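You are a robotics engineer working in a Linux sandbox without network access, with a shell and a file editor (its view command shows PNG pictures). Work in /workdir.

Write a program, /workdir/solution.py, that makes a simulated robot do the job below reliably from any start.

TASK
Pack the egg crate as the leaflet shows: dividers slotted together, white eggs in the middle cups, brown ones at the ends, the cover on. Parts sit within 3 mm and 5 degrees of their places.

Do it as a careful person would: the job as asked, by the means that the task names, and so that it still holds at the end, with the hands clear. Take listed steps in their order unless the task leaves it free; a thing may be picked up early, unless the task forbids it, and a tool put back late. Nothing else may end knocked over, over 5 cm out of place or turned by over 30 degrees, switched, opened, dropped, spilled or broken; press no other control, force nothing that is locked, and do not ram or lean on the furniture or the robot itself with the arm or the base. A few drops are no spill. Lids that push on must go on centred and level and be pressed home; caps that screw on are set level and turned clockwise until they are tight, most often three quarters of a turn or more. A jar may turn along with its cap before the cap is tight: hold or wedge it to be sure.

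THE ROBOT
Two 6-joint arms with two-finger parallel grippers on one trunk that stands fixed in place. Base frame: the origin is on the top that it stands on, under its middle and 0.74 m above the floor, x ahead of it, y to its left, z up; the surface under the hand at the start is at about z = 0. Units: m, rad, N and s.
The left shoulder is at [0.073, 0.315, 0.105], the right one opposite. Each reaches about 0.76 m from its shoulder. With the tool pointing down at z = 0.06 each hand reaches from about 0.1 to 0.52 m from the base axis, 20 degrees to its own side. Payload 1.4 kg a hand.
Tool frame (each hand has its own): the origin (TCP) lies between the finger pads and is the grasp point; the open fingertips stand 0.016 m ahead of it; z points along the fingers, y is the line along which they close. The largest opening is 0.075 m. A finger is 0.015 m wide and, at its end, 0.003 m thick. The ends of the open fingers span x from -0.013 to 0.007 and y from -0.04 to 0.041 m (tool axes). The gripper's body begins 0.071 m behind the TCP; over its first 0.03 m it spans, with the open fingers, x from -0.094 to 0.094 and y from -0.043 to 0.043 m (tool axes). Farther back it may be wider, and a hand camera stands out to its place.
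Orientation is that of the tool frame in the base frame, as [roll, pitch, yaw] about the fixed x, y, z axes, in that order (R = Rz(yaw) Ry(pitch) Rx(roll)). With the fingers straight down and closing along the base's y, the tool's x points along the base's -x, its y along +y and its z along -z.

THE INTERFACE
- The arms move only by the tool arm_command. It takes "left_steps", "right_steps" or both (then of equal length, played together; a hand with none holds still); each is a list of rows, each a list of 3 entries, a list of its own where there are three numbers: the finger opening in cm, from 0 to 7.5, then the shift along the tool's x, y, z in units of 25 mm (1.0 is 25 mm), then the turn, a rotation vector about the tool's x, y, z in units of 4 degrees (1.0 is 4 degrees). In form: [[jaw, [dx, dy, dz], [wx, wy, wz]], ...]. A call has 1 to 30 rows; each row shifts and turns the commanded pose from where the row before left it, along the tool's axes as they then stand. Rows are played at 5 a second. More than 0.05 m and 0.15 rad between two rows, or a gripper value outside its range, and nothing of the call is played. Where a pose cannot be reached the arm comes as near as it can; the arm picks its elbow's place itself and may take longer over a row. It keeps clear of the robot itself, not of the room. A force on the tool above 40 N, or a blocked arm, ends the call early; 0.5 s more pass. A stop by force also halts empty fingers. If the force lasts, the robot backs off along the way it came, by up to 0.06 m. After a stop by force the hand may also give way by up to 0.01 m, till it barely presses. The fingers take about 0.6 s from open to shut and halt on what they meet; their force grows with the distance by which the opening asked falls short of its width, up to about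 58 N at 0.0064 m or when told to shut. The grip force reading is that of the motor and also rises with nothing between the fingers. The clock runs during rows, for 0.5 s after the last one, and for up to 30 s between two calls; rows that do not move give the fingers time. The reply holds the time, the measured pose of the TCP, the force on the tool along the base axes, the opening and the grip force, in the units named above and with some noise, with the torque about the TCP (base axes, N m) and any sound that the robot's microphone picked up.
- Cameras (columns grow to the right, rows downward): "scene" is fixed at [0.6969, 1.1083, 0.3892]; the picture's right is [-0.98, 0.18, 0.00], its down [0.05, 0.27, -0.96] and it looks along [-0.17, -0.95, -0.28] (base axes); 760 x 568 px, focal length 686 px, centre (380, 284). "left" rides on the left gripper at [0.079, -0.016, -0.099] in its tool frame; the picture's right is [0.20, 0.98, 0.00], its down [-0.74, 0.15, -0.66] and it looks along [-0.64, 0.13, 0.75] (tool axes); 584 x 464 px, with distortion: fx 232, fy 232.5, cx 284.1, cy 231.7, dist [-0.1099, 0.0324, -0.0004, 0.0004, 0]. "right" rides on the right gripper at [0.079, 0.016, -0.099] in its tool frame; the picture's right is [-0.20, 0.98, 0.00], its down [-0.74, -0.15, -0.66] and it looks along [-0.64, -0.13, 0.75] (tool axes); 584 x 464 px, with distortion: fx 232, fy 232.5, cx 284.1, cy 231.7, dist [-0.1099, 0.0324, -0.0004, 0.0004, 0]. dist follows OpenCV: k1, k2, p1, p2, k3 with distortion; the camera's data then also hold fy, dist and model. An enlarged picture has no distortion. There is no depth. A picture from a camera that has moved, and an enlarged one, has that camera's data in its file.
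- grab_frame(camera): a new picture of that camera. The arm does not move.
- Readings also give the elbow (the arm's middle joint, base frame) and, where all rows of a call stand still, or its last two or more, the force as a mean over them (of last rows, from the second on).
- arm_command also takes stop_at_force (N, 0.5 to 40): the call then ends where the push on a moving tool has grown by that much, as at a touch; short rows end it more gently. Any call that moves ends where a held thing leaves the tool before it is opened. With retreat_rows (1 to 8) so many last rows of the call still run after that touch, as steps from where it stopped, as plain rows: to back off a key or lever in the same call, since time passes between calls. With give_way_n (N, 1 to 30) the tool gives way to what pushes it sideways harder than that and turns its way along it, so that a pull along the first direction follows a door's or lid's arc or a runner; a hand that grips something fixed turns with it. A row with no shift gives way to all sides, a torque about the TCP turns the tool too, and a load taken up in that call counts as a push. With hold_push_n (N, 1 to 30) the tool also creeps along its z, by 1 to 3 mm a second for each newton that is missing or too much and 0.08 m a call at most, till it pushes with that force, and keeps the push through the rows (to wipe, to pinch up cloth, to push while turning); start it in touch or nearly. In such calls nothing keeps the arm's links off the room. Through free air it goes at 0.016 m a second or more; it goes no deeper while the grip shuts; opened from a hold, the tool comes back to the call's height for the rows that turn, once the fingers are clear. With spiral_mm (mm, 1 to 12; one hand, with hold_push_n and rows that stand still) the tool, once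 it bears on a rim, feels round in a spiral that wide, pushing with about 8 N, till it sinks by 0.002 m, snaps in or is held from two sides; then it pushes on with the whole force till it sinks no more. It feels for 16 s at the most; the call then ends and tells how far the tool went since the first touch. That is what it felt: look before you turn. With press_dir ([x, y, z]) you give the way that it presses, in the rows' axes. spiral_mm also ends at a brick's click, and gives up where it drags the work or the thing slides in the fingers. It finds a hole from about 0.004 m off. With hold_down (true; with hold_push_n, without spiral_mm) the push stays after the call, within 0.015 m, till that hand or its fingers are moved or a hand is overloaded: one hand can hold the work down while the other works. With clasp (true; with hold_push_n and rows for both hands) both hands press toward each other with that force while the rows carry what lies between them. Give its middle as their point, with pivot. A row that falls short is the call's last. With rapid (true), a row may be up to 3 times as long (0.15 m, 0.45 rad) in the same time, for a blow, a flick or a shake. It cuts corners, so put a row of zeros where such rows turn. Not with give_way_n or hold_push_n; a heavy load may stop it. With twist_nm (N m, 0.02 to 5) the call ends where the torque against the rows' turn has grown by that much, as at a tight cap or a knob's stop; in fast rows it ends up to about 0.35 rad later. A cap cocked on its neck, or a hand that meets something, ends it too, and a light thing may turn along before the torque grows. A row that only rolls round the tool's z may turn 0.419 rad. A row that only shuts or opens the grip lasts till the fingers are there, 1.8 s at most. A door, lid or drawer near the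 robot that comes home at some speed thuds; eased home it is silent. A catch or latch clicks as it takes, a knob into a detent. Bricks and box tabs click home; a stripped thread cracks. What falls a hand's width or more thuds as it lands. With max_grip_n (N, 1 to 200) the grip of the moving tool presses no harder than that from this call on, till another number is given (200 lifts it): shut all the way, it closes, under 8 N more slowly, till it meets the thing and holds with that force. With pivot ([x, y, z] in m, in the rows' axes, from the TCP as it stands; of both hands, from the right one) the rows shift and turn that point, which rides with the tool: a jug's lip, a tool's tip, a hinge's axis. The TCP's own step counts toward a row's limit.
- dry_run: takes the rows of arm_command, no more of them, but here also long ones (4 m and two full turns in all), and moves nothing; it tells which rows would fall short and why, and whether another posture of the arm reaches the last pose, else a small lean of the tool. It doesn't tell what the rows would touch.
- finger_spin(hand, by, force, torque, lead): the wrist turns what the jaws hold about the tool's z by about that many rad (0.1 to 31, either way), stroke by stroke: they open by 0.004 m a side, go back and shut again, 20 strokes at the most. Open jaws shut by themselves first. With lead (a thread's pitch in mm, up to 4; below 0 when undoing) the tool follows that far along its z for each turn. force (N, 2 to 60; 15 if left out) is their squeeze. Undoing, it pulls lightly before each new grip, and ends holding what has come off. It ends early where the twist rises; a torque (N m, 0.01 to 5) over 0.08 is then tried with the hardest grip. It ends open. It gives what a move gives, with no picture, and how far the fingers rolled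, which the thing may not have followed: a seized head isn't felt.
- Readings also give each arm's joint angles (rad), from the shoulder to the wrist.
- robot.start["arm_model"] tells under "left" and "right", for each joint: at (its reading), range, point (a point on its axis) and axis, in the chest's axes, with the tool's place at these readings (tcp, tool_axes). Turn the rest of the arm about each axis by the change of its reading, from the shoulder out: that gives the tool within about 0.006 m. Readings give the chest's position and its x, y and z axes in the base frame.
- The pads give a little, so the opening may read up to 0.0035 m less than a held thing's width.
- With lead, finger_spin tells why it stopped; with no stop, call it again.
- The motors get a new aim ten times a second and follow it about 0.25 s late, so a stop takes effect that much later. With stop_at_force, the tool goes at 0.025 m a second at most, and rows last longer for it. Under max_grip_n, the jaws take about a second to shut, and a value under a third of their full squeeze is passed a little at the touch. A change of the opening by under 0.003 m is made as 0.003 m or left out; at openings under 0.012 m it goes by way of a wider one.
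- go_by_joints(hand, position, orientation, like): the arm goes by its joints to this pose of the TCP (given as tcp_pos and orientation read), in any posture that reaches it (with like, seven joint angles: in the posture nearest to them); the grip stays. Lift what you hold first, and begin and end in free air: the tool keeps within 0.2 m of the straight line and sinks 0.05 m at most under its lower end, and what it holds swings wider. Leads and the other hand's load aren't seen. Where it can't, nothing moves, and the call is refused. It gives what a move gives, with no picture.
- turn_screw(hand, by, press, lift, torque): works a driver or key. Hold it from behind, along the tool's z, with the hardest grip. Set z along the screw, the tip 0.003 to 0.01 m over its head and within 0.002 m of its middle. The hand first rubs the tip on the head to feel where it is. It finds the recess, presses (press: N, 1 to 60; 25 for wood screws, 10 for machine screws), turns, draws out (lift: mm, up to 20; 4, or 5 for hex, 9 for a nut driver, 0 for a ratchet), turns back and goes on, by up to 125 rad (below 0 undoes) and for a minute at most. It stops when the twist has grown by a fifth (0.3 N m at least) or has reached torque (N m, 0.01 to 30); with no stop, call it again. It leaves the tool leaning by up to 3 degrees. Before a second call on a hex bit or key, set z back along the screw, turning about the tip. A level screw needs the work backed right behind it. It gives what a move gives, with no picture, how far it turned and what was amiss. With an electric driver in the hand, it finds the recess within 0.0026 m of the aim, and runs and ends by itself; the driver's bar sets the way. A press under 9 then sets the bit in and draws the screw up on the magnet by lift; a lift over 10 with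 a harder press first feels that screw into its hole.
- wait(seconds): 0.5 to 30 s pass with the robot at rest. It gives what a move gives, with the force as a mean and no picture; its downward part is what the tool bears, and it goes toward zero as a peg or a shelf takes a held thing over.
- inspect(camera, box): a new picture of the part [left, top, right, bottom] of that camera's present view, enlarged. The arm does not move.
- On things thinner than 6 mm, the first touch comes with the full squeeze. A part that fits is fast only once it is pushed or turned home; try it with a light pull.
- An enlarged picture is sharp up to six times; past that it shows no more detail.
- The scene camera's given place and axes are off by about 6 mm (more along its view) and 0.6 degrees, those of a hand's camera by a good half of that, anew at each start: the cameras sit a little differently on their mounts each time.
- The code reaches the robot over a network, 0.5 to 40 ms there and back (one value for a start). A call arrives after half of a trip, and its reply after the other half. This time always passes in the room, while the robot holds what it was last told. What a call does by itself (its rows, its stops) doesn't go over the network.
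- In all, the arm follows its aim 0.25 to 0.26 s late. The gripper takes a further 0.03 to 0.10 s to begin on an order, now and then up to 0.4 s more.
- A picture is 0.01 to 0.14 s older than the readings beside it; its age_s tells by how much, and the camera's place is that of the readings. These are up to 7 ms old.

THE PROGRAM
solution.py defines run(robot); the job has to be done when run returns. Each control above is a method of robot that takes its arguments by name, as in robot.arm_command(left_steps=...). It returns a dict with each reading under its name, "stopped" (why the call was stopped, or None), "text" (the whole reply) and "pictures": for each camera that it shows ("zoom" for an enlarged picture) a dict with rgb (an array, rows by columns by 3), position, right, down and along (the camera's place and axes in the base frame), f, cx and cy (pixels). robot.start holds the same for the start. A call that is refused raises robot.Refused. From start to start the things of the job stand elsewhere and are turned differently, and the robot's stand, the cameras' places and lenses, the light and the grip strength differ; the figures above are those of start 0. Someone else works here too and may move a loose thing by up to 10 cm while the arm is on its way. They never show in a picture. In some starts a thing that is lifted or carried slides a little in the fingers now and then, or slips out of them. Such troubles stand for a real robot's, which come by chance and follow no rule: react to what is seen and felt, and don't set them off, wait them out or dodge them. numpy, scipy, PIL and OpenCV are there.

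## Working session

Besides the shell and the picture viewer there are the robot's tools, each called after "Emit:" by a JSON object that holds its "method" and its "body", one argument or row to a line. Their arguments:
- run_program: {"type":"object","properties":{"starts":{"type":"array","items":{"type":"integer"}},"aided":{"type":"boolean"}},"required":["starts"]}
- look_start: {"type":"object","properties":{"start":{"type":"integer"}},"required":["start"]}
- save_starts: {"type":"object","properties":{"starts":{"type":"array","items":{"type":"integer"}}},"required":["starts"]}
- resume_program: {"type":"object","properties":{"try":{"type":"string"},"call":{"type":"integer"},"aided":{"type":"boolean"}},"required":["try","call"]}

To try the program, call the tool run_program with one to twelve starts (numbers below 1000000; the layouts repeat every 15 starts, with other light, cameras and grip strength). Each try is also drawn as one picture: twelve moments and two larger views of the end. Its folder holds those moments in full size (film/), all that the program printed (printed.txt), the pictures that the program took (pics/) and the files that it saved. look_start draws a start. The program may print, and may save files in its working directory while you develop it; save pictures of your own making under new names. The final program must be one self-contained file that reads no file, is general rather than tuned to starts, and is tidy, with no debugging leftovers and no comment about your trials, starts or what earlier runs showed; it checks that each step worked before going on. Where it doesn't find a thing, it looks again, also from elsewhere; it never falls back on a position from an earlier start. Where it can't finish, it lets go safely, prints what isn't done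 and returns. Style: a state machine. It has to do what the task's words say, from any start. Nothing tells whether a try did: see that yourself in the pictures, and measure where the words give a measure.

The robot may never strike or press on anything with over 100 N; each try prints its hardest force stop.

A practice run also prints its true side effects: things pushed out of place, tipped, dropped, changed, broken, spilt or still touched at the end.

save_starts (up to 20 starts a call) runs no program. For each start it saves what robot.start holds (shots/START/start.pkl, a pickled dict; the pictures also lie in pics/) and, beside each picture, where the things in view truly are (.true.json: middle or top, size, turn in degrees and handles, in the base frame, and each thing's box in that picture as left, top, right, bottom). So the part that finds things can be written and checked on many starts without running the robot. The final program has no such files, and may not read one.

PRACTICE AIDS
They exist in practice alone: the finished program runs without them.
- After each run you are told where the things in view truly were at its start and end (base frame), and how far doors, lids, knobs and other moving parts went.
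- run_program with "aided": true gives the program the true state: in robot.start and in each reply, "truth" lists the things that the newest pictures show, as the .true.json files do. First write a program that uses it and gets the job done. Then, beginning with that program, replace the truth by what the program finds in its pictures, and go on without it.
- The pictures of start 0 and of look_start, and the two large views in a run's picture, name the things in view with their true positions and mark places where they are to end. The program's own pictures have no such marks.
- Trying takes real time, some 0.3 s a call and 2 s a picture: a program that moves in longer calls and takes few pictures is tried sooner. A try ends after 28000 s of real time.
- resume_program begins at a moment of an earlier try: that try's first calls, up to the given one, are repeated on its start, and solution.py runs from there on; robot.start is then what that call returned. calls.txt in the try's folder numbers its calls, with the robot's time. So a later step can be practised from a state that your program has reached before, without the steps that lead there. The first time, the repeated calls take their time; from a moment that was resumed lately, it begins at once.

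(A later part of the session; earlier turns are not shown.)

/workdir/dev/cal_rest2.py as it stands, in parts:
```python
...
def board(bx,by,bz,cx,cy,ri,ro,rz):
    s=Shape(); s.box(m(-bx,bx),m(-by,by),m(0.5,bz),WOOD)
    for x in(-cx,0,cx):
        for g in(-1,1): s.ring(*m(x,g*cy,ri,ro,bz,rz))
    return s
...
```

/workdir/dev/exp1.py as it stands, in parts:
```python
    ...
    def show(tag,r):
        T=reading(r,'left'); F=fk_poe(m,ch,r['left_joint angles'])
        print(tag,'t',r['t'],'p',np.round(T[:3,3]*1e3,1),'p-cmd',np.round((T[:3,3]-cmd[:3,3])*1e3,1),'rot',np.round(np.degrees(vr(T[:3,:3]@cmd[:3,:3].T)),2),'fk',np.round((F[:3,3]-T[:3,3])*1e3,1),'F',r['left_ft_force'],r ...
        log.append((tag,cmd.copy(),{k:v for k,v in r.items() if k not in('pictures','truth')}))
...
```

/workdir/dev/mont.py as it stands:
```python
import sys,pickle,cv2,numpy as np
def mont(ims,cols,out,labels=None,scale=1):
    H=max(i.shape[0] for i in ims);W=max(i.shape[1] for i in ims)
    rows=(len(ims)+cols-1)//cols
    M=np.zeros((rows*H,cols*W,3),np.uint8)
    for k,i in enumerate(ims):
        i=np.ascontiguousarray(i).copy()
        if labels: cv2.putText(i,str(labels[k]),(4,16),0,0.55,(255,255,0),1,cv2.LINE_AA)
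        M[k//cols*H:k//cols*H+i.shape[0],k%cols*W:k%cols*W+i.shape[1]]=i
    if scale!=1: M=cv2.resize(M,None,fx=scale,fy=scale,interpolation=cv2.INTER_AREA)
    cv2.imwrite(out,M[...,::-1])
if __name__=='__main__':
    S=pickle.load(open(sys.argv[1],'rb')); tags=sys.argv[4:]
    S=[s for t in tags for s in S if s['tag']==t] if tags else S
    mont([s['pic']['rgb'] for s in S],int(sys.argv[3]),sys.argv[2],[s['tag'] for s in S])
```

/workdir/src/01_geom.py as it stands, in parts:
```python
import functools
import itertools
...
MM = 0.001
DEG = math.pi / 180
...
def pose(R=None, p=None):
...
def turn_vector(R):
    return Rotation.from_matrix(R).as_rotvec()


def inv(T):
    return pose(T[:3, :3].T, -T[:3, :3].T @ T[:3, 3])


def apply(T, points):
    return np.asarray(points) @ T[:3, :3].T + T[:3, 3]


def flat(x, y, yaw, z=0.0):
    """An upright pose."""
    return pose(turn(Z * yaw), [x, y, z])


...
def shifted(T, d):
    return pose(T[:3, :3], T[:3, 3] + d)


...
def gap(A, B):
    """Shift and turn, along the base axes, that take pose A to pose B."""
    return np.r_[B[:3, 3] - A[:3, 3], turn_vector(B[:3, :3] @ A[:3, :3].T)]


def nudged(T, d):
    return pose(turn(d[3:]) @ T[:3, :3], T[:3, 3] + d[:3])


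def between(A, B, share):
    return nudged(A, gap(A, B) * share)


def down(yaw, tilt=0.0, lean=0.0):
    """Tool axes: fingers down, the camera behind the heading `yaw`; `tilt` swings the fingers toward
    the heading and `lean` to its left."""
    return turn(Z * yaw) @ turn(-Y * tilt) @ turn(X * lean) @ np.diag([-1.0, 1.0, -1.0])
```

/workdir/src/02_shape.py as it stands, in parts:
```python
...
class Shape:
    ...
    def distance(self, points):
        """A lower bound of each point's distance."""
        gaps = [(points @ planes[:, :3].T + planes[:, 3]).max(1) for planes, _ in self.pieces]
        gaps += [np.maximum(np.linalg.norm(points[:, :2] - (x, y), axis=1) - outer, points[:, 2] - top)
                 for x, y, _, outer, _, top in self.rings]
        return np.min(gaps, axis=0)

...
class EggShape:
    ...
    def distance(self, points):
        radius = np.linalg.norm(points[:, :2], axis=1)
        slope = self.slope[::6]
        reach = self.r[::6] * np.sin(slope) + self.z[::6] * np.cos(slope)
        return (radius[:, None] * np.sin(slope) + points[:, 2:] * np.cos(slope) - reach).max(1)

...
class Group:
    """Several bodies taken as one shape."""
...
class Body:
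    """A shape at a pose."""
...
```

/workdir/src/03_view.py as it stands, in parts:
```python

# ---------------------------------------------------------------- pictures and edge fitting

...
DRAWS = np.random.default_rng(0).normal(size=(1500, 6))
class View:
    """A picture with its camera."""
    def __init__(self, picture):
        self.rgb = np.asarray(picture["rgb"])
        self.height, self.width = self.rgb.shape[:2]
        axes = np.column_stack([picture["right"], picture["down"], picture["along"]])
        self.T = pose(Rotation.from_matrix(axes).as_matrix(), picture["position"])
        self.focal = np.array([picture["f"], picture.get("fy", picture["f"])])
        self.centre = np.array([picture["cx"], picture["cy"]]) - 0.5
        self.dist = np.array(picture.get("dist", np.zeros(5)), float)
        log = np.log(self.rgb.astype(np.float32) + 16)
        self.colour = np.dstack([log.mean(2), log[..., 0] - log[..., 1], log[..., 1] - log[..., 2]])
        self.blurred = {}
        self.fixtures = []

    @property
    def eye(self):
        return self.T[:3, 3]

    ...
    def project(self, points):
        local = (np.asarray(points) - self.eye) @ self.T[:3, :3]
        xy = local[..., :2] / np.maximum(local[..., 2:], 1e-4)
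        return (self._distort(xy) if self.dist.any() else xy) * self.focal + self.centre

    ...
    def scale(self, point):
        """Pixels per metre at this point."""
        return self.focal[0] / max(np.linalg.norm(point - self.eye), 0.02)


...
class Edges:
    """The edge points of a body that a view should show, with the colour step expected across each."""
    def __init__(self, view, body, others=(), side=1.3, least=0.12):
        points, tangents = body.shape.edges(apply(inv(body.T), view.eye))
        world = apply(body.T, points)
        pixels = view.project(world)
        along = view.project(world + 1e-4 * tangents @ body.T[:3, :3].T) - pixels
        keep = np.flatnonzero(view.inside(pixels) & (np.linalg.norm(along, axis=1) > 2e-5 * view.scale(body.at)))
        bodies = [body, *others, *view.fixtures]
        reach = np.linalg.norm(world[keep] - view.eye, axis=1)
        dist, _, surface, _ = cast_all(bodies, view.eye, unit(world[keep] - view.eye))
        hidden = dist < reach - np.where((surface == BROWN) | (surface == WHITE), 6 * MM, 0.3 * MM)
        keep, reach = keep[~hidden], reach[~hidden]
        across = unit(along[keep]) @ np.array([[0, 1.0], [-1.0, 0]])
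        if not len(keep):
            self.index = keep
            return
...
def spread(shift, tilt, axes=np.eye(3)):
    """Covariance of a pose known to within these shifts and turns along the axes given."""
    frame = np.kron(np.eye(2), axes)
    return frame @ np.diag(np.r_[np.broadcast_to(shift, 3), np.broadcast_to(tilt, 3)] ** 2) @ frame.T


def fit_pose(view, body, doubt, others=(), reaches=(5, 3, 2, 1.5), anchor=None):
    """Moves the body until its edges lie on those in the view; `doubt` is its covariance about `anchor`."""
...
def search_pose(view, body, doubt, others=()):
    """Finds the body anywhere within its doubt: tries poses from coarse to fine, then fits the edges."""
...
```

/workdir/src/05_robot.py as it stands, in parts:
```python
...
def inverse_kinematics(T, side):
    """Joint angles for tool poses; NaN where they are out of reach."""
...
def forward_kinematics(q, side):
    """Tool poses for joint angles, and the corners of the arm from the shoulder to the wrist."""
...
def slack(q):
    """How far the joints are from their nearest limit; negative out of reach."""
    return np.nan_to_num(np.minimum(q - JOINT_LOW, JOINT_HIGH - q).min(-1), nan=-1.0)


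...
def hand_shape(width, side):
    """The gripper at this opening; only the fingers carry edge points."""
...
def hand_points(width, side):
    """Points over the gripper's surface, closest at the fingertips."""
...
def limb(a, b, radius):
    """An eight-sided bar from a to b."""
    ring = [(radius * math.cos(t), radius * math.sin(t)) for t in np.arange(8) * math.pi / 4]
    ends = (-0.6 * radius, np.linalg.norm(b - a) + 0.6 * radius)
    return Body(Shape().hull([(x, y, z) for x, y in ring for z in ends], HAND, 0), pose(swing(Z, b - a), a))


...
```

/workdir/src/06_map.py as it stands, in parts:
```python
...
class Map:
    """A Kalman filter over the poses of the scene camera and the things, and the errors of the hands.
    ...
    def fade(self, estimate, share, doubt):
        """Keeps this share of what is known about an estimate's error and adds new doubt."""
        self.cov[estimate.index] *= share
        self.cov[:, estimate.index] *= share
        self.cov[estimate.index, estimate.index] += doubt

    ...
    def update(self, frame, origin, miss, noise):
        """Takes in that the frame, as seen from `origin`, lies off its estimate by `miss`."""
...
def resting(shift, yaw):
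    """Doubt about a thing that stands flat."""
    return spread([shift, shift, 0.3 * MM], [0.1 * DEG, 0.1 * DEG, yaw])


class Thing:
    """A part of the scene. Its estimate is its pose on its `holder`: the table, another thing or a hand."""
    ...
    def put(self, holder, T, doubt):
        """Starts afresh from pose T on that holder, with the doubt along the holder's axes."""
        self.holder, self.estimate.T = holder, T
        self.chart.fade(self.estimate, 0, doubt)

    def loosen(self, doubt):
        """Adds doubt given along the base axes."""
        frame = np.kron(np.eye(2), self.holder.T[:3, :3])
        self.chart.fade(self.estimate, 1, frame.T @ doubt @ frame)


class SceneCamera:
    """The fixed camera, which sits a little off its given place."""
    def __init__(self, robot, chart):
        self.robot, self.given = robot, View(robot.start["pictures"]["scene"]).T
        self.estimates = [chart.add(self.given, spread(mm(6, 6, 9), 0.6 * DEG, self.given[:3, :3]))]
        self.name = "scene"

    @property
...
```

```bash
cd /workdir; cat > src/07_arm.py <<'E'


# ---------------------------------------------------------------- the arms

ROW_SHIFT, ROW_TURN = 25 * MM, 4 * DEG
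POSTURE_DOUBT = spread(2.5 * MM, 0.7 * DEG)
PLAY = spread(0.3 * MM, 0.1 * DEG)


class Setback(Exception):
    """A step didn't work; the job looks at how things stand and tries again."""


def key_width(width):
    return round(width / (0.5 * MM)) * 0.5 * MM


def distance_between(A, B):
    d = gap(A, B)
    return math.hypot(np.linalg.norm(d[:3]), 0.25 * np.linalg.norm(d[3:]))


def eased(count):
    """Shares of a way for so many rows, slow at both ends."""
    speed = np.minimum(np.minimum(np.arange(count) + 0.5, count - np.arange(count) - 0.5), 2.0)
    return np.cumsum(speed) / speed.sum()


class HandCamera:
    """The camera on a gripper. Its mount is found from where the fingers show."""

    def __init__(self, arm, chart, picture):
        self.arm, self.name = arm, arm.name
        self.given = inv(arm.read) @ View(picture).T
        self.mount = chart.add(self.given, spread(mm(3.5, 2.5, 3.5), 0.35 * DEG))
        self.estimates = [self.mount, *arm.estimates]

    @property
    def T(self):
        return self.arm.T @ self.mount.T

    def took(self, view):
        self.arm.read = view.T @ inv(self.given)
        self.arm.drift()
        view.camera, view.T = self, self.T
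        return view


class Arm:
    """One arm: `aim` is the pose commanded, `read` the pose read and `T` the true pose as far as it is known."""

    def __init__(self, robot, chart, name):
        self.robot, self.chart, self.name, self.side = robot, chart, name, SIDES[name]
        self.take(robot.start)
        self.aim = self.home = self.last_seen = self.read
        self.jaw, self.load = WIDEST, None
        self.steady = chart.add(np.eye(4), spread(5 * MM, np.array([2, 2, 3]) * DEG))
        self.varying = chart.add(np.eye(4), POSTURE_DOUBT)
        self.estimates = [self.steady, self.varying]
        self.camera = HandCamera(self, chart, robot.start["pictures"][name])

    def take(self, reply):
        R = Rotation.from_euler("xyz", reply[f"{self.name}_orientation"]).as_matrix()
        self.read = pose(R, reply[f"{self.name}_tcp_pos"])
        self.width, self.squeeze = reply[f"{self.name}_grip_width"], reply[f"{self.name}_grasp_force"]
        self.force = np.array(reply[f"{self.name}_ft_force"])

    def true_for(self, read):
        T = read @ self.steady.T
        T[..., :3, :3] = self.varying.T[:3, :3] @ T[..., :3, :3]
        T[..., :3, 3] += self.varying.T[:3, 3]
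        return T

    def read_for(self, true):
        T = np.array(true)
        T[..., :3, :3] = self.varying.T[:3, :3].T @ T[..., :3, :3]
        T[..., :3, 3] -= self.varying.T[:3, 3]
        return T @ inv(self.steady.T)

    @property
    def T(self):
        return self.true_for(self.read)

    @property
    def at(self):
        return self.T[:3, 3]

    def joints(self, true):
        return inverse_kinematics(self.read_for(true), self.side)

    def drift(self):
        """The part of the hand's error that goes with the posture is forgotten as the arm moves on."""
        way = distance_between(self.last_seen, self.read)
        if way > 0.3 * MM:
            share = math.exp(-0.5 * (way / 0.22) ** 2)
            self.varying.T = between(np.eye(4), self.varying.T, share)
            self.chart.fade(self.varying, share, (1 - share ** 2) * POSTURE_DOUBT + PLAY)
            self.last_seen = self.read

    def body(self):
        return Body(hand_shape(key_width(self.width), self.side), self.T)

    def bodies(self):
        corners = forward_kinematics(np.nan_to_num(inverse_kinematics(self.read, self.side)), self.side)[1]
        return [self.body(), *(limb(a, b, LIMB_RADIUS) for a, b in zip(corners, corners[1:]))]

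    # ---- moving

    def play(self, aims, **options):
        """Plays one row for each pose."""
        for first in range(0, len(aims), 30):
            rows = []
            for aim in aims[first:first + 30]:
                step = inv(self.aim) @ aim
                rows.append([self.jaw * 100, (step[:3, 3] / ROW_SHIFT).tolist(),
                             (turn_vector(step[:3, :3]) / ROW_TURN).tolist()])
                self.aim = aim
            reply = self.robot.arm_command(**{f"{self.name}_steps": rows}, **options)
            self.take(reply)
            if reply["stopped"] or distance_between(self.aim, self.read) > 40 * MM:
                self.aim = self.read
                raise Setback(f"the {self.name} arm stopped: {reply['stopped'] or 'it fell short'}")

    def shift(self, d, pace=20 * MM):
        """Shifts and turns the hand along a straight line, by the base axes."""
        way = max(np.linalg.norm(d[:3]) / pace, np.linalg.norm(d[3:]) / min(4 * pace, 0.12))
        count = math.ceil(way) + (2 if way > 1 else 0)
        start = self.aim
        self.play([nudged(start, d * share) for share in eased(max(count, 1))] + [nudged(start, d)])

    def rise(self, height, pace=20 * MM):
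        self.shift(np.r_[0, 0, height, 0, 0, 0], pace)

    def move(self, goal, pace=20 * MM):
        self.shift(gap(self.read, self.read_for(goal)), pace)

    def settle(self, goal, shift=0.8 * MM, tilt=0.4 * DEG, tries=5):
        """Works against friction and sag until the hand is at the goal; tells whether it got there."""
        for attempt in range(tries + 1):
            miss = gap(self.read, self.read_for(goal))
            if np.linalg.norm(miss[:3]) < shift and np.linalg.norm(miss[3:]) < tilt:
                return True
            if attempt == tries or np.linalg.norm(gap(self.read, self.aim)[:3]) > 15 * MM:
                return False
            self.shift(miss)

    def grip(self, width, force=200):
        self.jaw = width
        self.play([self.aim], max_grip_n=force)

    # ---- keeping clear

    def clearance(self, tools, width, bodies, load=None, cap=25 * MM):
        """For each true tool pose, how far the hand, the arm and these points of a load stay from the bodies."""
        points = hand_points(key_width(width), self.side)
        points = points if load is None else np.vstack([points, load])
        points = points @ tools[:, :3, :3].swapaxes(1, 2) + tools[:, None, :3, 3]
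        corners = forward_kinematics(np.nan_to_num(self.joints(tools)), self.side)[1]
        arm = np.concatenate([corners[:, 1:], *(corners[:, 2:3] * k + corners[:, 3:4] * (1 - k) for k in (0.25, 0.5, 0.75))], 1)
        result = np.minimum(np.minimum(points[..., 2].min(1), arm[..., 2].min(1) - LIMB_RADIUS), cap)
        for body in bodies:
            result = np.minimum(result, body.distance(points, cap).min(1))
            result = np.minimum(result, body.distance(arm, cap + LIMB_RADIUS).min(1) - LIMB_RADIUS)
        return result

    def load_points(self):
        if self.load is not None:
            points = self.load.shape.points
            return apply(self.load.estimate.T, points[::len(points) // 250 + 1])

    def routes(self, start, goal):
        """Lists of postures that lead from one to the other, the short ones first."""
        def raised(q):
            T = forward_kinematics(q, self.side)[0]
            lifted = [inverse_kinematics(shifted(T, Z * h), self.side) for h in mm(25, 50, 90)]
            return lifted + [q + (0, -up, fold, pitch, 0, 0) for up, fold, pitch in
                             ((0.15, 0, 0), (0.3, 0, 0), (0.3, 0.2, 0.2), (0.55, 0.2, 0), (0.8, 0.6, 0), (1.0, 0.5, -0.3))]

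        def usable(postures):
            return [[]] + [[q] for q in postures if slack(q) > 0.02]

        routes = [[start, *a, *b, goal] for a in usable(raised(start)) for b in usable(raised(goal))]
        routes += [[start, *a, goal] for a in usable(raised((start + goal) / 2))[1:]]
        routes += [[start, *a, *b, goal] for a, b in zip(*(usable(q + DRAWS[k::8] * 0.35 - (0, 0.3, 0, 0, 0, 0))
                                                           for k, q in enumerate((start, goal))))]
        return sorted(routes, key=lambda route: np.linalg.norm(np.diff(route, axis=0) * (1, 1.3, 1, 0.5, 0.4, 0.3), axis=1).sum())

    def travel(self, goal, bodies, margin=15 * MM, pace=38 * MM):
        """Goes to a true pose along a way that keeps clear of the bodies."""
        start, end = inverse_kinematics(self.read, self.side), self.joints(goal)
        if min(slack(start) + 0.2, slack(end)) < 0:
            raise Setback(f"a pose is out of the {self.name} arm's reach")
        for route in self.routes(start, end):
            postures = np.vstack([start, *(np.linspace(a, b, math.ceil(np.abs(b - a).max() / 0.025) + 2)[1:]
                                           for a, b in zip(route, route[1:]))])
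            tools = forward_kinematics(postures, self.side)[0]
            turns = np.linalg.norm(turn_vector(tools[1:, :3, :3] @ tools[:-1, :3, :3].swapaxes(1, 2)), axis=1)
            way = np.r_[0, np.cumsum(np.maximum(np.linalg.norm(np.diff(tools[:, :3, 3], axis=0), axis=1), 0.3 * turns))]
            room = self.clearance(self.true_for(tools), max(self.width, self.jaw), bodies, self.load_points())
            need = np.minimum(room[0] + 0.2 * way, room[-1] + 0.2 * (way[-1] - way)) - 2 * MM
            if (room >= np.minimum(need, margin)).all():
                stops = eased(math.ceil(way[-1] / pace) + 2) * way[-1]
                aims = forward_kinematics(np.column_stack([np.interp(stops, way, q) for q in postures.T]), self.side)[0]
                lag = gap(self.read, self.aim)
                return self.play([nudged(aim, lag * max(0, 0.75 - k / 4)) for k, aim in enumerate(aims)] + [aims[-1]])
        raise Setback(f"the {self.name} arm finds no free way")
E
cat > src/08_world.py <<'E'


# ---------------------------------------------------------------- the scene

FIT_DOUBT = spread(0.15 * MM, 0.06 * DEG)


class World:
    """The robot, its cameras and the things that it knows of."""

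    def __init__(self, robot):
        self.robot, self.chart = robot, Map()
        self.scene = SceneCamera(robot, self.chart)
        self.arms = [Arm(robot, self.chart, name) for name in SIDES]
        self.things = []

    def add(self, name, shape, T, doubt, holder=Table):
        self.things.append(Thing(self.chart, name, shape, T, doubt, holder))
        return self.things[-1]

    def contents(self, thing):
        return [other for other in self.things if other.holder is thing]

    def obstacles(self, arm, *but):
        """What this arm and its load must keep clear of."""
        bodies = [thing.body() for thing in self.things if thing is not arm.load and thing not in but]
        return bodies + TRUNK + [body for other in self.arms if other is not arm for body in other.bodies()]

    def picture(self, camera, frames=(), margin=20 * MM):
        """A new view; with frames, enlarged to show just these."""
        if frames:
            whole = copy.copy(camera.whole)
            whole.T = camera.T
            pixels = whole.project(np.vstack([apply(frame.T, frame.body().shape.corners) for frame in frames]))
            size = np.array([whole.width, whole.height])
            low, high = np.clip(pixels.min(0), 0, size), np.clip(pixels.max(0), 0, size)
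            half = size / 2 * np.clip(((high - low + 2 * margin * whole.scale(frames[0].at)) / size).max(), 1 / 6, 1)
            middle = np.clip((low + high) / 2, half, size - half)
            box = [int(value) for value in (*(middle - half), *(middle + half))]
            picture = self.robot.inspect(camera=camera.name, box=box)["pictures"]["zoom"]
        else:
            picture = self.robot.grab_frame(camera=camera.name)["pictures"][camera.name]
        return camera.took(View(picture))

    def occluders(self, view, *but):
        bodies = [thing.body() for thing in self.things if thing not in but] + TRUNK
        for arm in self.arms:
            if arm.camera is not view.camera:
                bodies += arm.bodies()
            elif arm not in but:
                bodies.append(arm.body())
        return bodies

    def search(self, view, frame, extra=0.0):
        """Finds a thing or a hand in a view, within its doubt and this much more."""
        view.T = view.camera.T
        doubt = self.chart.doubt(frame, view.camera) + extra
        body, contents = frame.body(), [] if frame in self.arms else self.contents(frame)
        others = self.occluders(view, frame, *contents)
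        if not contents:
            return search_pose(view, body, doubt, others)
        parts = [Body(part.shape, part.estimate.T) for part in contents]
        T = search_pose(view, Body(Group([Body(body.shape, np.eye(4)), *parts]), body.T), doubt, others).T
        others += [Body(part.shape, T @ part.T) for part in parts]
        return fit_pose(view, Body(body.shape, T), 2 * doubt, others, reaches=(2, 1.5), anchor=body.T)

    def accept(self, view, frame, fit):
        """Enters a fit into the map."""
        noise = np.linalg.inv(fit.info + np.linalg.inv(spread(0.1, 1.0)))
        miss = gap(frame.T, fit.T) + noise @ fit.pull
        self.chart.update(frame, view.camera, miss, 9 * noise + FIT_DOUBT)
        view.T = view.camera.T

    def observe(self, view, frame, least=0.55, extra=0.0):
        """Measures a thing or a hand in a view; tells whether it is there."""
        fit = self.search(view, frame, extra)
        if fit.support < least or fit.count < 15:
            return False
        if np.any(extra):
            frame.loosen(extra)
        self.accept(view, frame, fit)
        return True
E
sed -i 's/^import functools/import copy\nimport functools/' src/01_geom.py
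python3 - <<'E'
s=open('/workdir/src/06_map.py').read()
s=s.replace('''        self.robot, self.given = robot, View(robot.start["pictures"]["scene"]).T
        self.estimates = [chart.add(self.given, spread(mm(6, 6, 9), 0.6 * DEG, self.given[:3, :3]))]
        self.name = "scene"
''','''        self.name, self.whole = "scene", View(robot.start["pictures"]["scene"])
        self.estimates = [chart.add(self.whole.T, spread(mm(6, 6, 9), 0.6 * DEG, self.whole.T[:3, :3]))]
''')
open('/workdir/src/06_map.py','w').write(s)
s=open('/workdir/src/07_arm.py').read()
s=s.replace('''        self.arm, self.name = arm, arm.name
        self.given = inv(arm.read) @ View(picture).T
''','''        self.arm, self.name, self.whole = arm, arm.name, View(picture)
        self.given = inv(arm.read) @ self.whole.T
''')
open('/workdir/src/07_arm.py','w').write(s)
s=open('/workdir/src/03_view.py').read()
s=s.replace("        self.fixtures = []\n","        self.camera = None\n").replace("[body, *others, *view.fixtures]","[body, *others]")
open('/workdir/src/03_view.py','w').write(s)
E
cat > dev/hooks.py <<'E'


# ======== DEV HOOKS
import pickle as _pk, time as _tm
np.set_printoptions(precision=2,suppress=True,linewidth=170)
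def fmt(d): return '('+' '.join(f'{x*1e3:.1f}' for x in d[:3])+' | '+' '.join(f'{x/DEG:.2f}' for x in d[3:])+')'
def truth_T(th,z=0): return flat(th['centre'][0],th['centre'][1],th['yaw']*DEG,z)
_N=[0]; OBS=[]
def _draw(view,body,others):
    e=Edges(view,body,others)
    if not hasattr(view,'canvas'): view.canvas=view.rgb.copy()
    if not len(e): return
    px=view.project(apply(body.T,e.points)); f,m=e.search(body.T,1.5,0.6)
    for p,q,mm_ in zip(px,f,m):
        ok=mm_>0.4 and np.linalg.norm(p-q)<1.05
        cv2.circle(view.canvas,(int(p[0]*16),int(p[1]*16)),11,(0,255,0) if ok else (255,0,0),-1,cv2.LINE_AA,4)
_search=World.search
def _search2(self,view,frame,extra=0.0):
    fit=_search(self,view,frame,extra)
    if not hasattr(view,'n'): _N[0]+=1; view.n=_N[0]
    b=frame.body()
    print(f'   see v{view.n} {view.camera.name} {frame.name}: s{fit.support:.2f} n{fit.count} {fmt(gap(b.T,fit.T))}')
    _draw(view,Body(b.shape,fit.T),self.occluders(view,frame))
    cv2.imwrite(f'v{view.n:03d}.jpg',view.canvas[...,::-1],[1,92])
    if fit.info is not None and hasattr(view.camera,'arm'):
        a=view.camera.arm
        OBS.append(dict(v=view.n,name=frame.name,arm=a.name,read=a.read,aim=a.aim,mount=view.camera.mount.T,rel=inv(view.T)@fit.T,s=fit.support,n=fit.count,load=a.load and a.load.name))
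        _pk.dump(OBS,open('obs.pkl','wb'))
    return fit
World.search=_search2
_play=Arm.play
VERB=[1]
def _play2(self,aims,**o):
    try: _play(self,aims,**o)
    finally:
        if VERB[0]: print(f'      {self.name[0]} {len(aims)}r at {self.at*1e3} lag {fmt(gap(self.read,self.aim))} F{self.force} w{self.width*1e3:.1f} g{self.squeeze}')
Arm.play=_play2
def truth_world(robot):
    "things from the truth with some noise"
    w=World(robot); tr={}
    for t in robot.start['truth']['scene']['things'] if isinstance(robot.start['truth'],dict) and 'scene' in robot.start['truth'] else (robot.start['truth']['things'] if isinstance(robot.start['truth'],dict) else robot.start['truth']):
        tr.setdefault(t['name'],[]).append(t)
    R=resting(5*MM,1.5*DEG)
    w.crate=w.add('crate',CRATE,truth_T(tr['egg crate'][0]),R)
    w.cover=w.add('cover',COVER,truth_T(tr['crate cover'][0]),R)
    w.leaflet=w.add('leaflet',LEAFLET,truth_T(tr['leaflet'][0]),R)
    L=truth_T(tr['long divider'][0]); c=np.mean([t['centre'] for t in tr['long divider']+tr['short divider']],0)
    if (L[:3,3]-c)@L[:3,1]<0: L=L@flat(0,0,math.pi)
    w.rack=w.add('rack',RACK,L@flat(0,-45*MM,0),R)
    w.dividers=[w.add(k,DIVIDER[k],S,spread(mm(1,.4,.2),np.array([1.5,.1,.5])*DEG),w.rack) for k,S in RACK_SLOTS]
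    eggs=[(t['name'].split()[0],t) for k in('brown hen egg','white hen egg') for t in tr[k]]
    on=[t for k,t in eggs if abs(t['centre'][2]-0.038)<0.002]; best=None
    for cup in BOARD_CUPS:
        B=truth_T(on[0])@flat(-cup[0],-cup[1],0); P=apply(B,BOARD_CUPS)
        n=sum(np.linalg.norm(P-t['centre'],axis=1).min()<0.004 for t in on)
        if best is None or n>best[0]: best=(n,B)
    w.board=w.add('board',BOARD,best[1],R); w.eggs=[]
    for k,t in eggs:
        if t in on:
            P=apply(w.board.T,BOARD_CUPS); i=np.linalg.norm(P-t['centre'],axis=1).argmin()
            w.eggs.append(w.add(k,EGG[k],pose(p=BOARD_CUPS[i]),spread(.5*MM,1*DEG),w.board))
        else: w.eggs.append(w.add(k,EGG[k],pose(p=t['centre']),spread(4*MM,10*DEG)))
    return w
E
cat > dev/exp4.py <<'E'

def divider_grips(kind):
    grips,costs=[],[]
    for flip in (0,math.pi):
        for tilt in np.arange(-10,46,5)*DEG:
            for x in mm(0,-8,8,-15,15,-22,22):
                R=down(flip,tilt); tip=np.array([x,0,DIVIDER_HEIGHT-11*MM+4*MM*abs(math.sin(tilt))])
                grips.append(pose(R,tip-R@[0,0,TIP])); costs.append(abs(tilt)+abs(x)*8)
    return np.array(grips),np.array(costs)
def choose(w,arm,thing,grips,costs,targets,wide,lift=45*MM):
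    obst=w.obstacles(arm,thing); opts=[]
    pick=thing.T@grips
    up=pose(p=Z*lift)
    s0=np.minimum(slack(arm.joints(pick)),slack(arm.joints(up@pick)))
    for t in targets:
        s=np.minimum(s0,np.minimum(slack(arm.joints(t@grips)),slack(arm.joints(up@t@grips))))
        opts+=[(costs[i]+2*max(0,0.4-s[i]),i,t) for i in np.flatnonzero(s>0.08)]
    for c,i,t in sorted(opts,key=lambda o:o[0]):
        cl=arm.clearance(np.array([pick[i],t@grips[i]]),wide,obst)
        if cl.min()>2*MM: print('grip',i,c,cl); return grips[i],t
    raise Setback('no grip')
def run(robot):
    w=truth_world(robot); arm=w.arms[0]
    v=w.scene.took(View(robot.start['pictures']['scene']))
    for t in (w.crate,w.cover,w.rack,w.board): w.observe(v,t)
    v=arm.camera.took(View(robot.start['pictures']['left'])); w.observe(v,arm)
    v=w.picture(arm.camera,[arm],0); w.observe(v,arm)
    for n,d in enumerate(w.dividers):
        slot=CRATE_SLOTS[n][1]
        G,t=choose(w,arm,d,*divider_grips(d.name),[w.crate.T@slot@flat(0,0,a) for a in(0,math.pi)],14*MM)
        slot=inv(w.crate.T)@t
        arm.jaw=24*MM
        arm.travel(shifted(d.T@G,Z*40*MM),w.obstacles(arm))
        v=w.picture(arm.camera); w.observe(v,w.rack); w.observe(v,arm)
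        for e in w.contents(w.rack): w.observe(v,e)
        arm.move(shifted(d.T@G,Z*15*MM)); arm.settle(shifted(d.T@G,Z*15*MM))
        v=w.picture(arm.camera); w.observe(v,w.rack); w.observe(v,d)
        arm.move(d.T@G); arm.settle(d.T@G)
        arm.grip(0)
        d.put(arm,inv(arm.T)@d.T,spread(mm(1.5,1,1.5),np.array([2,1.5,1.5])*DEG)); arm.load=d
        arm.rise(40*MM)
        v=w.picture(arm.camera); w.observe(v,d)
        print('in hand',fmt(gap(inv(G),d.estimate.T)))
        goal=lambda h: shifted(w.crate.T@slot,Z*h)@inv(d.estimate.T)
        top=16*MM if n==0 else 26*MM
        arm.travel(goal(top+22*MM),w.obstacles(arm))
        v=w.picture(arm.camera); w.observe(v,w.crate); w.observe(v,d)
        for k in range(3):
            arm.move(goal(top+3*MM)); arm.settle(goal(top+3*MM),0.4*MM,0.2*DEG)
            v=w.picture(arm.camera); w.observe(v,w.crate); w.observe(v,d)
            m=gap(slot,inv(w.crate.T)@d.T); print('hover',fmt(m))
            if np.linalg.norm(m[:2])<0.5*MM and abs(m[5])<0.25*DEG: break
        v=w.picture(w.scene,[w.crate]); w.observe(v,w.crate)
        for h in np.arange(top-1*MM,-5*MM,-4*MM):
            arm.rise(-4*MM); print('down',round(h*1e3),fmt(gap(slot,inv(w.crate.T)@d.T)))
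        v=w.picture(arm.camera); w.observe(v,w.crate); w.observe(v,d); print('end',fmt(gap(slot,inv(w.crate.T)@d.T)))
        v=w.picture(w.scene,[w.crate]); w.observe(v,w.crate)
        arm.grip(14*MM); arm.load=None; d.put(w.crate,slot,spread(mm(1,1,1),1*DEG)); arm.rise(45*MM)
        v=w.picture(arm.camera); w.observe(v,w.crate); w.observe(v,d)
E
cat > dev/build.sh <<'E'
#!/bin/sh
# usage: build.sh [extra dev files]
cd /workdir; cat src/[01]*.py "$@" > solution.py; python3 -m py_compile solution.py && wc -l solution.py
E
chmod +x dev/build.sh; dev/build.sh dev/hooks.py dev/exp4.py; grep -n "truth" runs/005_start8/printed.txt | head -3; python3 - <<'E'
import pickle
S=pickle.load(open('/workdir/runs/005_start8/shots.pkl','rb')); print(str(S[0]['truth'])[:400])
E
```

```text
1210 solution.py
None
```

Emit:
{"method": "run_program", "body": {
  "starts": [0],
  "aided": true
}}

```text
start 0: the program ran to its end; ended at 144 s after 152 calls; force stops 0; side effects: none; picture: runs/007_start0/film.png
truly, at the start (base frame, m): egg crate middle [0.414, 0.224, 0.014], turned 123.0 degrees; long divider middle [0.619, 0.4, 0.019], turned -135.0 degrees; short divider middle [0.555, 0.463, 0.019], turned -135.0 degrees; short divider middle [0.587, 0.431, 0.019], turned -135.0 degrees; brown hen egg middle [0.247, -0.021, 0.038], turned -135.0 degrees; white hen egg middle [0.302, 0.035, 0.038], turned -135.0 degrees; brown hen egg middle [0.192, -0.076, 0.038], turned -135.0 degrees; brown hen egg middle [0.247, 0.09, 0.038], turned -135.0 degrees; white hen egg middle [0.136, -0.021, 0.038], turned -135.0 degrees; brown hen egg middle [0.192, 0.035, 0.038], turned -135.0 degrees; crate cover middle [0.762, 0.174, 0.047], turned -95.0 degrees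; leaflet middle [0.516, -0.177, 0.133], turned -133.0 degrees
truly, at the end (base frame, m): egg crate middle [0.415, 0.224, 0.014], turned 123.0 degrees; long divider middle [0.406, 0.217, 0.029], turned 123.0 degrees; short divider middle [0.401, 0.249, 0.044], turned -148.0 degrees; short divider middle [0.437, 0.198, 0.044], turned -148.0 degrees; brown hen egg middle [0.247, -0.021, 0.038], turned -135.0 degrees; white hen egg middle [0.302, 0.035, 0.038], turned -135.0 degrees; brown hen egg middle [0.192, -0.076, 0.038], turned -135.0 degrees; brown hen egg middle [0.247, 0.09, 0.038], turned -135.0 degrees; white hen egg middle [0.136, -0.021, 0.038], turned -135.0 degrees; brown hen egg middle [0.192, 0.035, 0.038], turned -135.0 degrees; crate cover middle [0.762, 0.174, 0.047], turned -95.0 degrees; leaflet middle [0.516, -0.177, 0.133], turned -133.0 degrees
.3
   see v31 left crate: s0.79 n379 (0.2 1.0 0.1 | -0.03 0.03 0.13)
   see v31 left short: s0.67 n76 (0.0 0.0 -0.2 | -0.04 0.06 -0.10)
hover (-0.5 0.6 28.1 | 0.11 0.18 0.12)
      l 2r at [403.21 250.05  66.95] lag (0.5 -0.2 0.8 | 0.00 -0.26 -0.34) F[-0.5  0.1 -0.4] w3.1 g58.6
      l 2r at [404.12 250.06  68.14] lag (-0.2 0.1 0.7 | 0.13 -0.16 -0.19) F[-0.9  0.1 -0.7] w3.1 g57.8
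      l 2r at [403.62 250.57  68.14] lag (-0.5 -0.1 0.6 | 0.17 -0.11 -0.03) F[ 0.6 -0.7 -0.4] w3.1 g58.4
   see v32 left crate: s0.78 n373 (0.0 0.7 0.1 | -0.00 -0.01 0.11)
   see v32 left short: s0.61 n69 (0.3 0.3 -0.4 | -0.07 -0.09 -0.08)
hover (-0.5 0.2 29.2 | 0.02 0.09 -0.28)
   see v33 scene crate: s0.76 n446 (0.2 0.4 0.2 | 0.03 -0.00 -0.01)
      l 2r at [403.38 250.03  65.41] lag (-0.2 -0.1 -0.8 | 0.17 -0.11 -0.03) F[ 0.4 -0.3  0.9] w3.1 g57.9
down 25 (-0.3 0.1 26.3 | -0.01 0.09 -0.24)
      l 2r at [403.49 249.93  63.  ] lag (-0.3 0.0 -2.4 | 0.23 0.14 0.08) F[0.5 0.1 0. ] w3.1 g57.7
down 21 (-0.5 -0.0 23.9 | -0.19 0.28 -0.36)
      l 2r at [403.89 250.23  58.5 ] lag (-0.7 -0.3 -1.9 | 0.23 0.14 0.08) F[ 0.3 -0.3  0.3] w3.1 g58.5
down 17 (-0.5 -0.5 19.4 | -0.19 0.28 -0.36)
      l 2r at [404.1  250.03  57.9 ] lag (-0.9 -0.1 -5.3 | 0.27 0.17 0.11) F[-0.2 -0.1  3.3] w3.1 g57.6
down 13 (-0.8 -0.6 18.8 | -0.19 0.33 -0.39)
      l 2r at [404.3  250.03  57.69] lag (-1.1 -0.1 -9.1 | 0.20 0.26 0.17) F[-0.4  0.1  6.9] w3.1 g58.1
down 9 (-0.9 -0.8 18.6 | -0.30 0.32 -0.45)
      l 2r at [404.61 248.95  57.29] lag (-1.4 1.0 -12.7 | 0.14 0.36 0.40) F[-2.3 -0.9  7.8] w3.1 g57.6
down 5 (-1.9 -0.5 18.1 | -0.42 0.32 -0.68)
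      l 2r at [404.85 249.74  56.97] lag (-1.6 0.2 -16.4 | 0.19 0.89 0.37) F[-2.   0.4 10. ] w3.1 g58.2
down 1 (-1.6 -1.4 17.8 | -0.83 0.65 -0.66)
      l 2r at [405.09 249.84  56.75] lag (-1.8 0.1 -20.2 | 0.28 1.44 0.38) F[-3.   0.1 12.3] w3.1 g57.6
down -3 (-1.8 -1.9 17.5 | -1.24 1.03 -0.67)
   see v34 left crate: s0.78 n377 (-0.1 -0.5 -1.3 | -0.01 0.04 -0.07)
   see v34 left short: s0.63 n66 (0.0 0.0 -0.1 | -0.02 0.21 -0.16)
end (-1.2 -1.8 18.9 | -1.18 0.97 -0.69)
   see v35 scene crate: s0.82 n454 (0.1 -0.0 -0.0 | -0.01 -0.00 0.02)
      l 1r at [405.71 250.    59.58] lag (-2.1 0.3 -22.0 | 0.25 1.56 0.47) F[-0.4  0.4  0.8] w14.2 g0.0
      l 6r at [402.16 251.1   78.94] lag (1.3 -0.8 3.7 | -0.02 -0.45 -0.06) F[ 0.1 -0.6 -1.4] w14.2 g0.1
   see v36 left crate: s0.79 n382 (0.3 0.2 0.7 | -0.01 -0.02 0.03)
   see v36 left short: s0.45 n74 (-0.7 1.1 0.7 | -2.08 -1.29 -1.23)
```

```bash
cd /workdir; head -110 runs/007_start0/printed.txt
```

```text
   see v1 scene crate: s0.84 n659 (6.0 -11.1 15.2 | -0.71 0.36 0.59)
   see v1 scene cover: s0.70 n549 (-1.0 1.0 -2.1 | -0.09 0.18 0.27)
   see v1 scene rack: s0.93 n153 (0.1 -2.4 -0.7 | 0.01 -0.04 0.06)
   see v1 scene board: s0.81 n201 (3.8 6.1 0.1 | 0.08 -0.05 -0.04)
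   see v2 left left: s0.97 n133 (0.3 0.0 -0.4 | 0.28 0.25 0.03)
   see v3 left left: s0.99 n136 (-0.0 0.1 -0.3 | 0.11 0.19 0.01)
grip 149 0.6748652381980154 [0.01 0.  ]
      l 16r at [604.8 386.6  78.5] lag (1.7 -0.5 -2.1 | 0.18 -0.22 -0.03) F[-1.7  0.4 -0.1] w23.8 g0.1
   see v4 left rack: s0.84 n144 (5.7 1.0 1.3 | -0.94 -2.39 0.62)
   see v4 left left: s0.99 n168 (0.0 -0.1 0.1 | 0.16 -0.06 -0.09)
   see v4 left long: s0.64 n200 (0.4 0.6 -1.1 | -0.04 -0.28 -0.02)
   see v4 left short: s0.98 n127 (-0.0 0.5 -0.6 | 0.23 0.55 0.23)
   see v4 left short: s0.98 n129 (0.2 1.2 -1.0 | 0.32 0.13 0.17)
      l 5r at [608.07 386.36  45.8 ] lag (0.4 -0.5 3.2 | -0.19 -0.52 0.03) F[ 2.8 -0.4  1.2] w23.8 g0.0
      l 2r at [607.48 385.75  52.59] lag (-0.3 0.2 2.0 | -0.19 -0.21 0.20) F[2.  0.3 0.6] w23.8 g0.1
      l 2r at [606.58 385.45  51.9 ] lag (-0.1 1.3 1.5 | -0.16 -0.05 0.24) F[-0.2 -0.8 -0.5] w23.8 g0.1
      l 2r at [606.69 386.44  52.  ] lag (-0.1 1.4 0.8 | -0.13 0.11 0.16) F[ 1.5 -0.6  1. ] w23.8 g0.1
   see v5 left rack: s0.81 n128 (-1.0 2.4 0.9 | -0.16 -0.14 0.04)
   see v5 left long: s0.67 n184 (0.6 2.2 -0.6 | -0.12 -0.03 0.28)
      l 2r at [607.21 386.26  42.07] lag (-0.6 2.0 -5.1 | -0.03 0.40 0.23) F[-1.1  0.   0.3] w23.8 g0.1
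      l 2r at [606.5  386.16  35.49] lag (-1.0 2.8 -4.3 | 0.16 0.47 0.25) F[1.  0.1 0.4] w23.8 g0.1
      l 2r at [605.7  387.55  33.6 ] lag (-0.6 2.2 -1.5 | 0.33 0.43 0.10) F[ 0.1 -0.3  0.4] w23.8 g0.0
      l 2r at [605.28 388.08  34.8 ] lag (0.2 1.1 0.1 | 0.14 0.16 0.05) F[-2.1  0.3 -0.3] w23.8 g0.1
      l 2r at [606.8  387.98  37.08] lag (-0.6 0.1 -0.7 | -0.10 0.18 -0.04) F[-1.9  0.5 -0.1] w23.8 g0.1
      l 2r at [606.79 387.69  36.98] lag (-1.3 -0.6 -1.3 | -0.23 0.24 0.04) F[-0.4 -0.6  0.2] w23.8 g0.0
      l 1r at [606.49 387.16  36.1 ] lag (-1.0 -0.1 -0.4 | 0.07 0.15 -0.03) F[0.6 0.  0.2] w2.9 g57.5
      l 5r at [604.88 386.26  76.02] lag (0.6 0.8 -0.3 | 0.14 -0.04 0.02) F[-2.3 -0.3 -0.5] w2.9 g57.6
   see v6 left long: s0.76 n114 (1.3 1.6 -1.6 | 0.18 -0.84 -0.09)
in hand (-0.3 0.3 0.8 | 0.13 -0.78 -0.04)
      l 18r at [403.6  236.84  76.01] lag (0.1 -1.9 1.2 | -0.18 -0.54 -0.47) F[ 1.3 -0.3  0.3] w2.9 g57.6
   see v7 left crate: s0.92 n517 (2.3 5.7 2.5 | -0.02 -1.98 0.10)
   see v7 left long: s0.43 n64 (0.2 -0.3 -0.4 | -0.21 -0.02 0.05)
      l 2r at [405.22 236.09  59.07] lag (-0.6 -1.1 0.1 | -0.14 -0.30 -0.25) F[ 2.6 -0.3  0.3] w2.9 g58.0
      l 2r at [405.12 236.    58.57] lag (-1.1 -0.3 -0.2 | -0.09 -0.11 -0.05) F[-0.4 -0.1 -0.9] w2.9 g58.2
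      l 2r at [405.12 236.4   58.57] lag (-1.6 0.1 -0.6 | -0.03 0.08 0.16) F[ 1.1 -0.2 -0.2] w2.9 g57.6
      l 2r at [402.78 236.59  55.77] lag (0.2 0.3 1.9 | 0.11 -0.17 0.09) F[ 0.  -0.5  0.2] w2.9 g57.7
      l 2r at [402.78 237.11  57.18] lag (2.0 0.0 2.9 | -0.04 -0.40 0.07) F[ 0.2  0.1 -0.5] w2.9 g58.1
      l 2r at [405.82 236.7   60.18] lag (0.8 0.2 0.9 | -0.08 -0.16 0.15) F[-0.7  0.4 -0.3] w2.9 g58.2
   see v8 left crate: s0.91 n500 (0.6 1.3 -0.1 | 0.05 -0.08 0.22)
   see v8 left long: s0.40 n61 (0.5 -0.7 -0.7 | -0.17 -0.15 -0.12)
hover (-1.5 0.1 21.4 | -0.25 0.02 -0.19)
      l 2r at [406.26 236.37  59.86] lag (-0.4 0.9 -1.1 | -0.18 0.13 0.07) F[-0.4  0.   0. ] w2.9 g57.4
      l 2r at [405.25 237.28  58.47] lag (-0.8 0.5 -1.3 | -0.21 0.24 -0.07) F[ 0.  -0.4  0.3] w2.9 g57.8
      l 2r at [403.91 237.26  56.66] lag (0.1 0.1 0.2 | -0.05 -0.24 -0.18) F[-0.6 -0.9 -0.1] w2.9 g58.0
      l 2r at [405.13 237.06  56.86] lag (-0.2 -0.1 1.6 | 0.13 -0.33 -0.35) F[-1.5 -0.4 -0.4] w2.9 g58.1
      l 2r at [404.65 236.67  57.26] lag (0.1 0.1 2.6 | 0.13 -0.37 -0.11) F[ 0.3  0.1 -0.6] w2.9 g58.6
      l 2r at [404.55 237.37  57.86] lag (0.4 -0.4 2.9 | 0.13 -0.40 0.13) F[1.6 0.4 0.8] w2.9 g58.0
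   see v9 left crate: s0.88 n510 (0.2 0.7 -0.0 | -0.01 -0.04 0.15)
   see v9 left long: s0.39 n60 (0.3 -0.3 -0.6 | 0.01 -0.20 -0.06)
hover (0.2 0.7 18.6 | -0.08 -0.11 -0.30)
      l 2r at [404.37 236.95  58.79] lag (1.1 -0.3 2.4 | 0.03 -0.26 0.18) F[-0.1  0.4 -0.1] w2.9 g58.1
      l 2r at [404.47 237.05  58.69] lag (1.5 -0.4 1.9 | 0.07 -0.18 0.28) F[ 0.6 -0.3 -0.7] w2.9 g58.1
      l 2r at [404.47 236.85  58.69] lag (1.9 -0.4 1.4 | 0.11 -0.10 0.38) F[ 0.8 -0.1 -0.6] w2.9 g57.9
      l 2r at [405.15 236.55  59.09] lag (1.6 -0.0 0.6 | 0.16 -0.13 0.32) F[-0.3  0.8  0. ] w2.9 g57.7
      l 2r at [404.84 236.55  58.59] lag (1.6 0.4 0.2 | 0.21 -0.26 0.21) F[-1.4  1.  -0.7] w2.9 g58.9
      l 2r at [404.94 236.55  58.59] lag (1.5 0.7 -0.1 | 0.26 -0.40 0.10) F[-0.3 -0.1  0.5] w2.9 g58.3
   see v10 left crate: s0.87 n504 (-0.1 0.1 -0.1 | -0.00 0.03 0.02)
   see v10 left long: s0.41 n63 (0.5 -0.7 -0.6 | -0.28 -0.23 -0.12)
hover (-0.4 0.1 19.8 | -0.03 -0.02 0.04)
   see v11 scene crate: s0.91 n493 (0.1 0.2 -0.0 | 0.18 -0.08 -0.06)
      l 2r at [407.54 237.14  56.36] lag (-0.9 -0.1 -1.8 | 0.04 0.12 0.10) F[0.1 0.5 1.4] w2.9 g58.2
down 15 (-1.1 -2.7 17.2 | -0.43 0.08 0.10)
      l 2r at [407.76 236.74  54.76] lag (-1.1 0.3 -4.2 | 0.07 0.38 0.07) F[0.3 0.  2.6] w2.9 g58.0
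down 11 (-1.7 -2.7 15.6 | -0.63 0.25 0.12)
      l 2r at [407.86 236.54  54.46] lag (-1.2 0.5 -7.9 | 0.07 0.38 0.07) F[-0.9  1.   6.3] w2.9 g57.6
down 7 (-1.9 -2.7 15.3 | -0.63 0.25 0.12)
      l 2r at [407.86 236.54  54.36] lag (-1.2 0.5 -11.8 | 0.02 0.45 0.00) F[-1.3  1.1  8.4] w2.9 g58.1
down 3 (-1.9 -2.8 15.2 | -0.72 0.25 0.19)
      l 2r at [407.88 236.22  54.15] lag (-1.2 0.8 -15.6 | 0.33 0.71 -0.04) F[-1.9  2.2  9.9] w2.9 g57.7
down -1 (-2.4 -2.7 15.1 | -0.77 0.65 0.23)
   see v12 left crate: s0.89 n507 (-0.4 -0.9 -0.9 | 0.02 0.03 -0.17)
   see v12 left long: s0.46 n69 (0.2 -0.3 -0.4 | -0.01 0.18 -0.17)
end (-1.8 -2.9 15.9 | -0.87 0.64 0.24)
   see v13 scene crate: s0.92 n529 (0.1 -0.0 -0.1 | 0.07 -0.05 0.01)
      l 1r at [408.95 236.96  56.17] lag (-1.8 0.8 -16.9 | 0.37 0.96 -0.12) F[ 0.2 -0.2  0.8] w13.9 g0.1
      l 6r at [405.94 237.78  81.27] lag (1.1 0.0 3.0 | 0.02 -0.46 -0.08) F[-0.2  0.2 -0.4] w13.9 g0.1
   see v14 left crate: s0.82 n484 (0.5 -0.3 0.9 | 0.01 -0.04 -0.06)
   see v14 left long: s0.14 n38 (-1.0 -0.4 -0.2 | -0.46 -0.31 0.47)
grip 150 0.7308652381980153 [0.01 0.  ]
      l 18r at [591.02 434.71  77.88] lag (0.8 2.2 -1.5 | 0.11 0.16 0.57) F[-1.8 -0.6 -0.1] w23.9 g0.0
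   see v15 left rack: s0.81 n176 (0.3 3.0 -1.1 | -0.55 -0.48 0.19)
   see v15 left left: s0.95 n160 (-0.1 -0.2 0.1 | 0.07 -0.04 0.00)
   see v15 left short: s0.68 n131 (0.6 0.8 -0.9 | -0.56 -0.67 -0.26)
   see v15 left short: s0.95 n124 (0.1 0.8 -0.8 | -0.08 0.02 -0.09)
      l 5r at [592.48 439.3   54.77] lag (0.0 0.4 -5.3 | -0.19 0.27 0.19) F[0.1 0.5 0.2] w23.9 g0.0
      l 2r at [591.86 438.49  49.57] lag (-0.4 -0.3 -3.6 | -0.31 0.19 -0.20) F[ 1.1 -0.1  0.8] w23.9 g0.0
      l 2r at [591.04 437.37  46.49] lag (-0.1 0.1 1.3 | 0.02 -0.17 -0.24) F[-0.4  0.3  0.1] w23.9 g0.0
      l 2r at [591.15 437.37  47.78] lag (0.1 0.5 4.8 | 0.17 -0.38 -0.39) F[ 1.2  0.8 -0.8] w23.9 g0.1
      l 2r at [591.15 437.8   50.98] lag (0.3 0.5 5.2 | 0.14 -0.53 -0.10) F[ 1.   0.2 -0.4] w23.9 g0.1
   see v16 left rack: s0.80 n169 (0.1 0.1 0.1 | 0.08 -0.07 -0.12)
   see v16 left short: s0.70 n132 (0.4 0.3 -0.5 | -0.20 -0.37 -0.14)
      l 2r at [592.54 438.31  43.24] lag (-0.4 -0.2 -1.7 | 0.04 -0.22 -0.05) F[1.  0.2 1.1] w23.9 g0.0
      l 2r at [590.22 437.51  34.26] lag (0.7 0.1 0.3 | 0.01 -0.28 0.01) F[1.2 0.5 0.4] w23.9 g0.1
      l 2r at [591.12 437.52  35.75] lag (1.0 0.4 0.9 | -0.07 -0.23 0.10) F[-0.8  0.2 -0.6] w23.9 g0.1
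      l 1r at [592.76 437.71  36.94] lag (-0.6 0.2 -0.3 | -0.07 0.20 -0.01) F[0.4 0.5 0.6] w3.0 g58.2
      l 5r at [591.62 437.91  71.76] lag (0.5 0.0 4.9 | 0.01 -0.31 -0.02) F[-0.6  1.1 -1.1] w3.0 g57.9
   see v17 left short: s0.77 n100 (1.3 1.3 -2.7 | -1.26 1.02 0.46)
in hand (0.9 0.8 0.9 | -0.77 1.09 0.28)
      l 11r at [437.09 202.09  86.97] lag (-1.3 -1.6 1.0 | 0.14 -0.59 -0.09) F[-0.7  1.   0.8] w3.0 g58.0
   see v18 left crate: s0.84 n391 (-1.5 -4.5 0.3 | -1.36 0.60 0.18)
   see v18 left short: s0.62 n80 (0.7 0.9 -2.3 | -1.55 0.29 0.27)
      l 2r at [435.27 199.89  72.62] lag (-0.3 -1.7 -2.4 | 0.00 0.20 0.01) F[-0.2  0.1 -0.3] w3.0 g58.3
      l 2r at [433.58 200.52  67.46] lag (1.8 -2.6 -0.3 | -0.52 -0.08 0.02) F[0.5 0.4 0.3] w3.0 g57.5
      l 2r at [435.5  198.86  68.65] lag (2.1 -1.8 0.6 | -0.27 -0.15 0.18) F[-1.2 -0.1 -0.6] w3.0 g57.7
      l 2r at [436.92 198.64  70.33] lag (1.0 -0.9 -0.2 | 0.13 0.11 0.05) F[-0.5  0.1 -1.1] w3.0 g58.4
      l 2r at [436.3  198.57  70.65] lag (0.4 0.2 -1.3 | 0.27 0.03 0.03) F[0.4 0.  0.3] w3.0 g57.7
      l 2r at [436.5  199.37  70.45] lag (-0.3 0.4 -2.2 | 0.37 -0.08 -0.09) F[0.7 0.2 0.8] w3.0 g58.2
   see v19 left crate: s0.84 n398 (-0.2 1.5 -0.4 | -0.04 0.13 0.18)
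   see v19 left short: s0.62 n77 (0.3 0.4 -1.1 | -0.96 -0.11 0.08)
hover (-1.4 0.5 30.1 | 0.15 0.30 -0.02)
```

```bash
cd /workdir; cat > dev/vm.py <<'E'
import sys,glob,cv2
sys.path.insert(0,'/workdir/dev')
from mont import mont
# vm.py run cols scale n n n
d=glob.glob(f'/workdir/runs/{int(sys.argv[1]):03d}_*')[0]; ns=[int(x) for x in sys.argv[4:]]
ims=[cv2.imread(f'{d}/v{n:03d}.jpg')[...,::-1] for n in ns]
ims=[i if i.shape[1]==584 else cv2.resize(i,(584,436),interpolation=cv2.INTER_AREA) for i in ims]
mont(ims,int(sys.argv[2]),'/workdir/v/a.png',ns,float(sys.argv[3]))
E
python3 dev/vm.py 7 3 0.9 3 5 6 10 12 13
```

```text
(no output)
```

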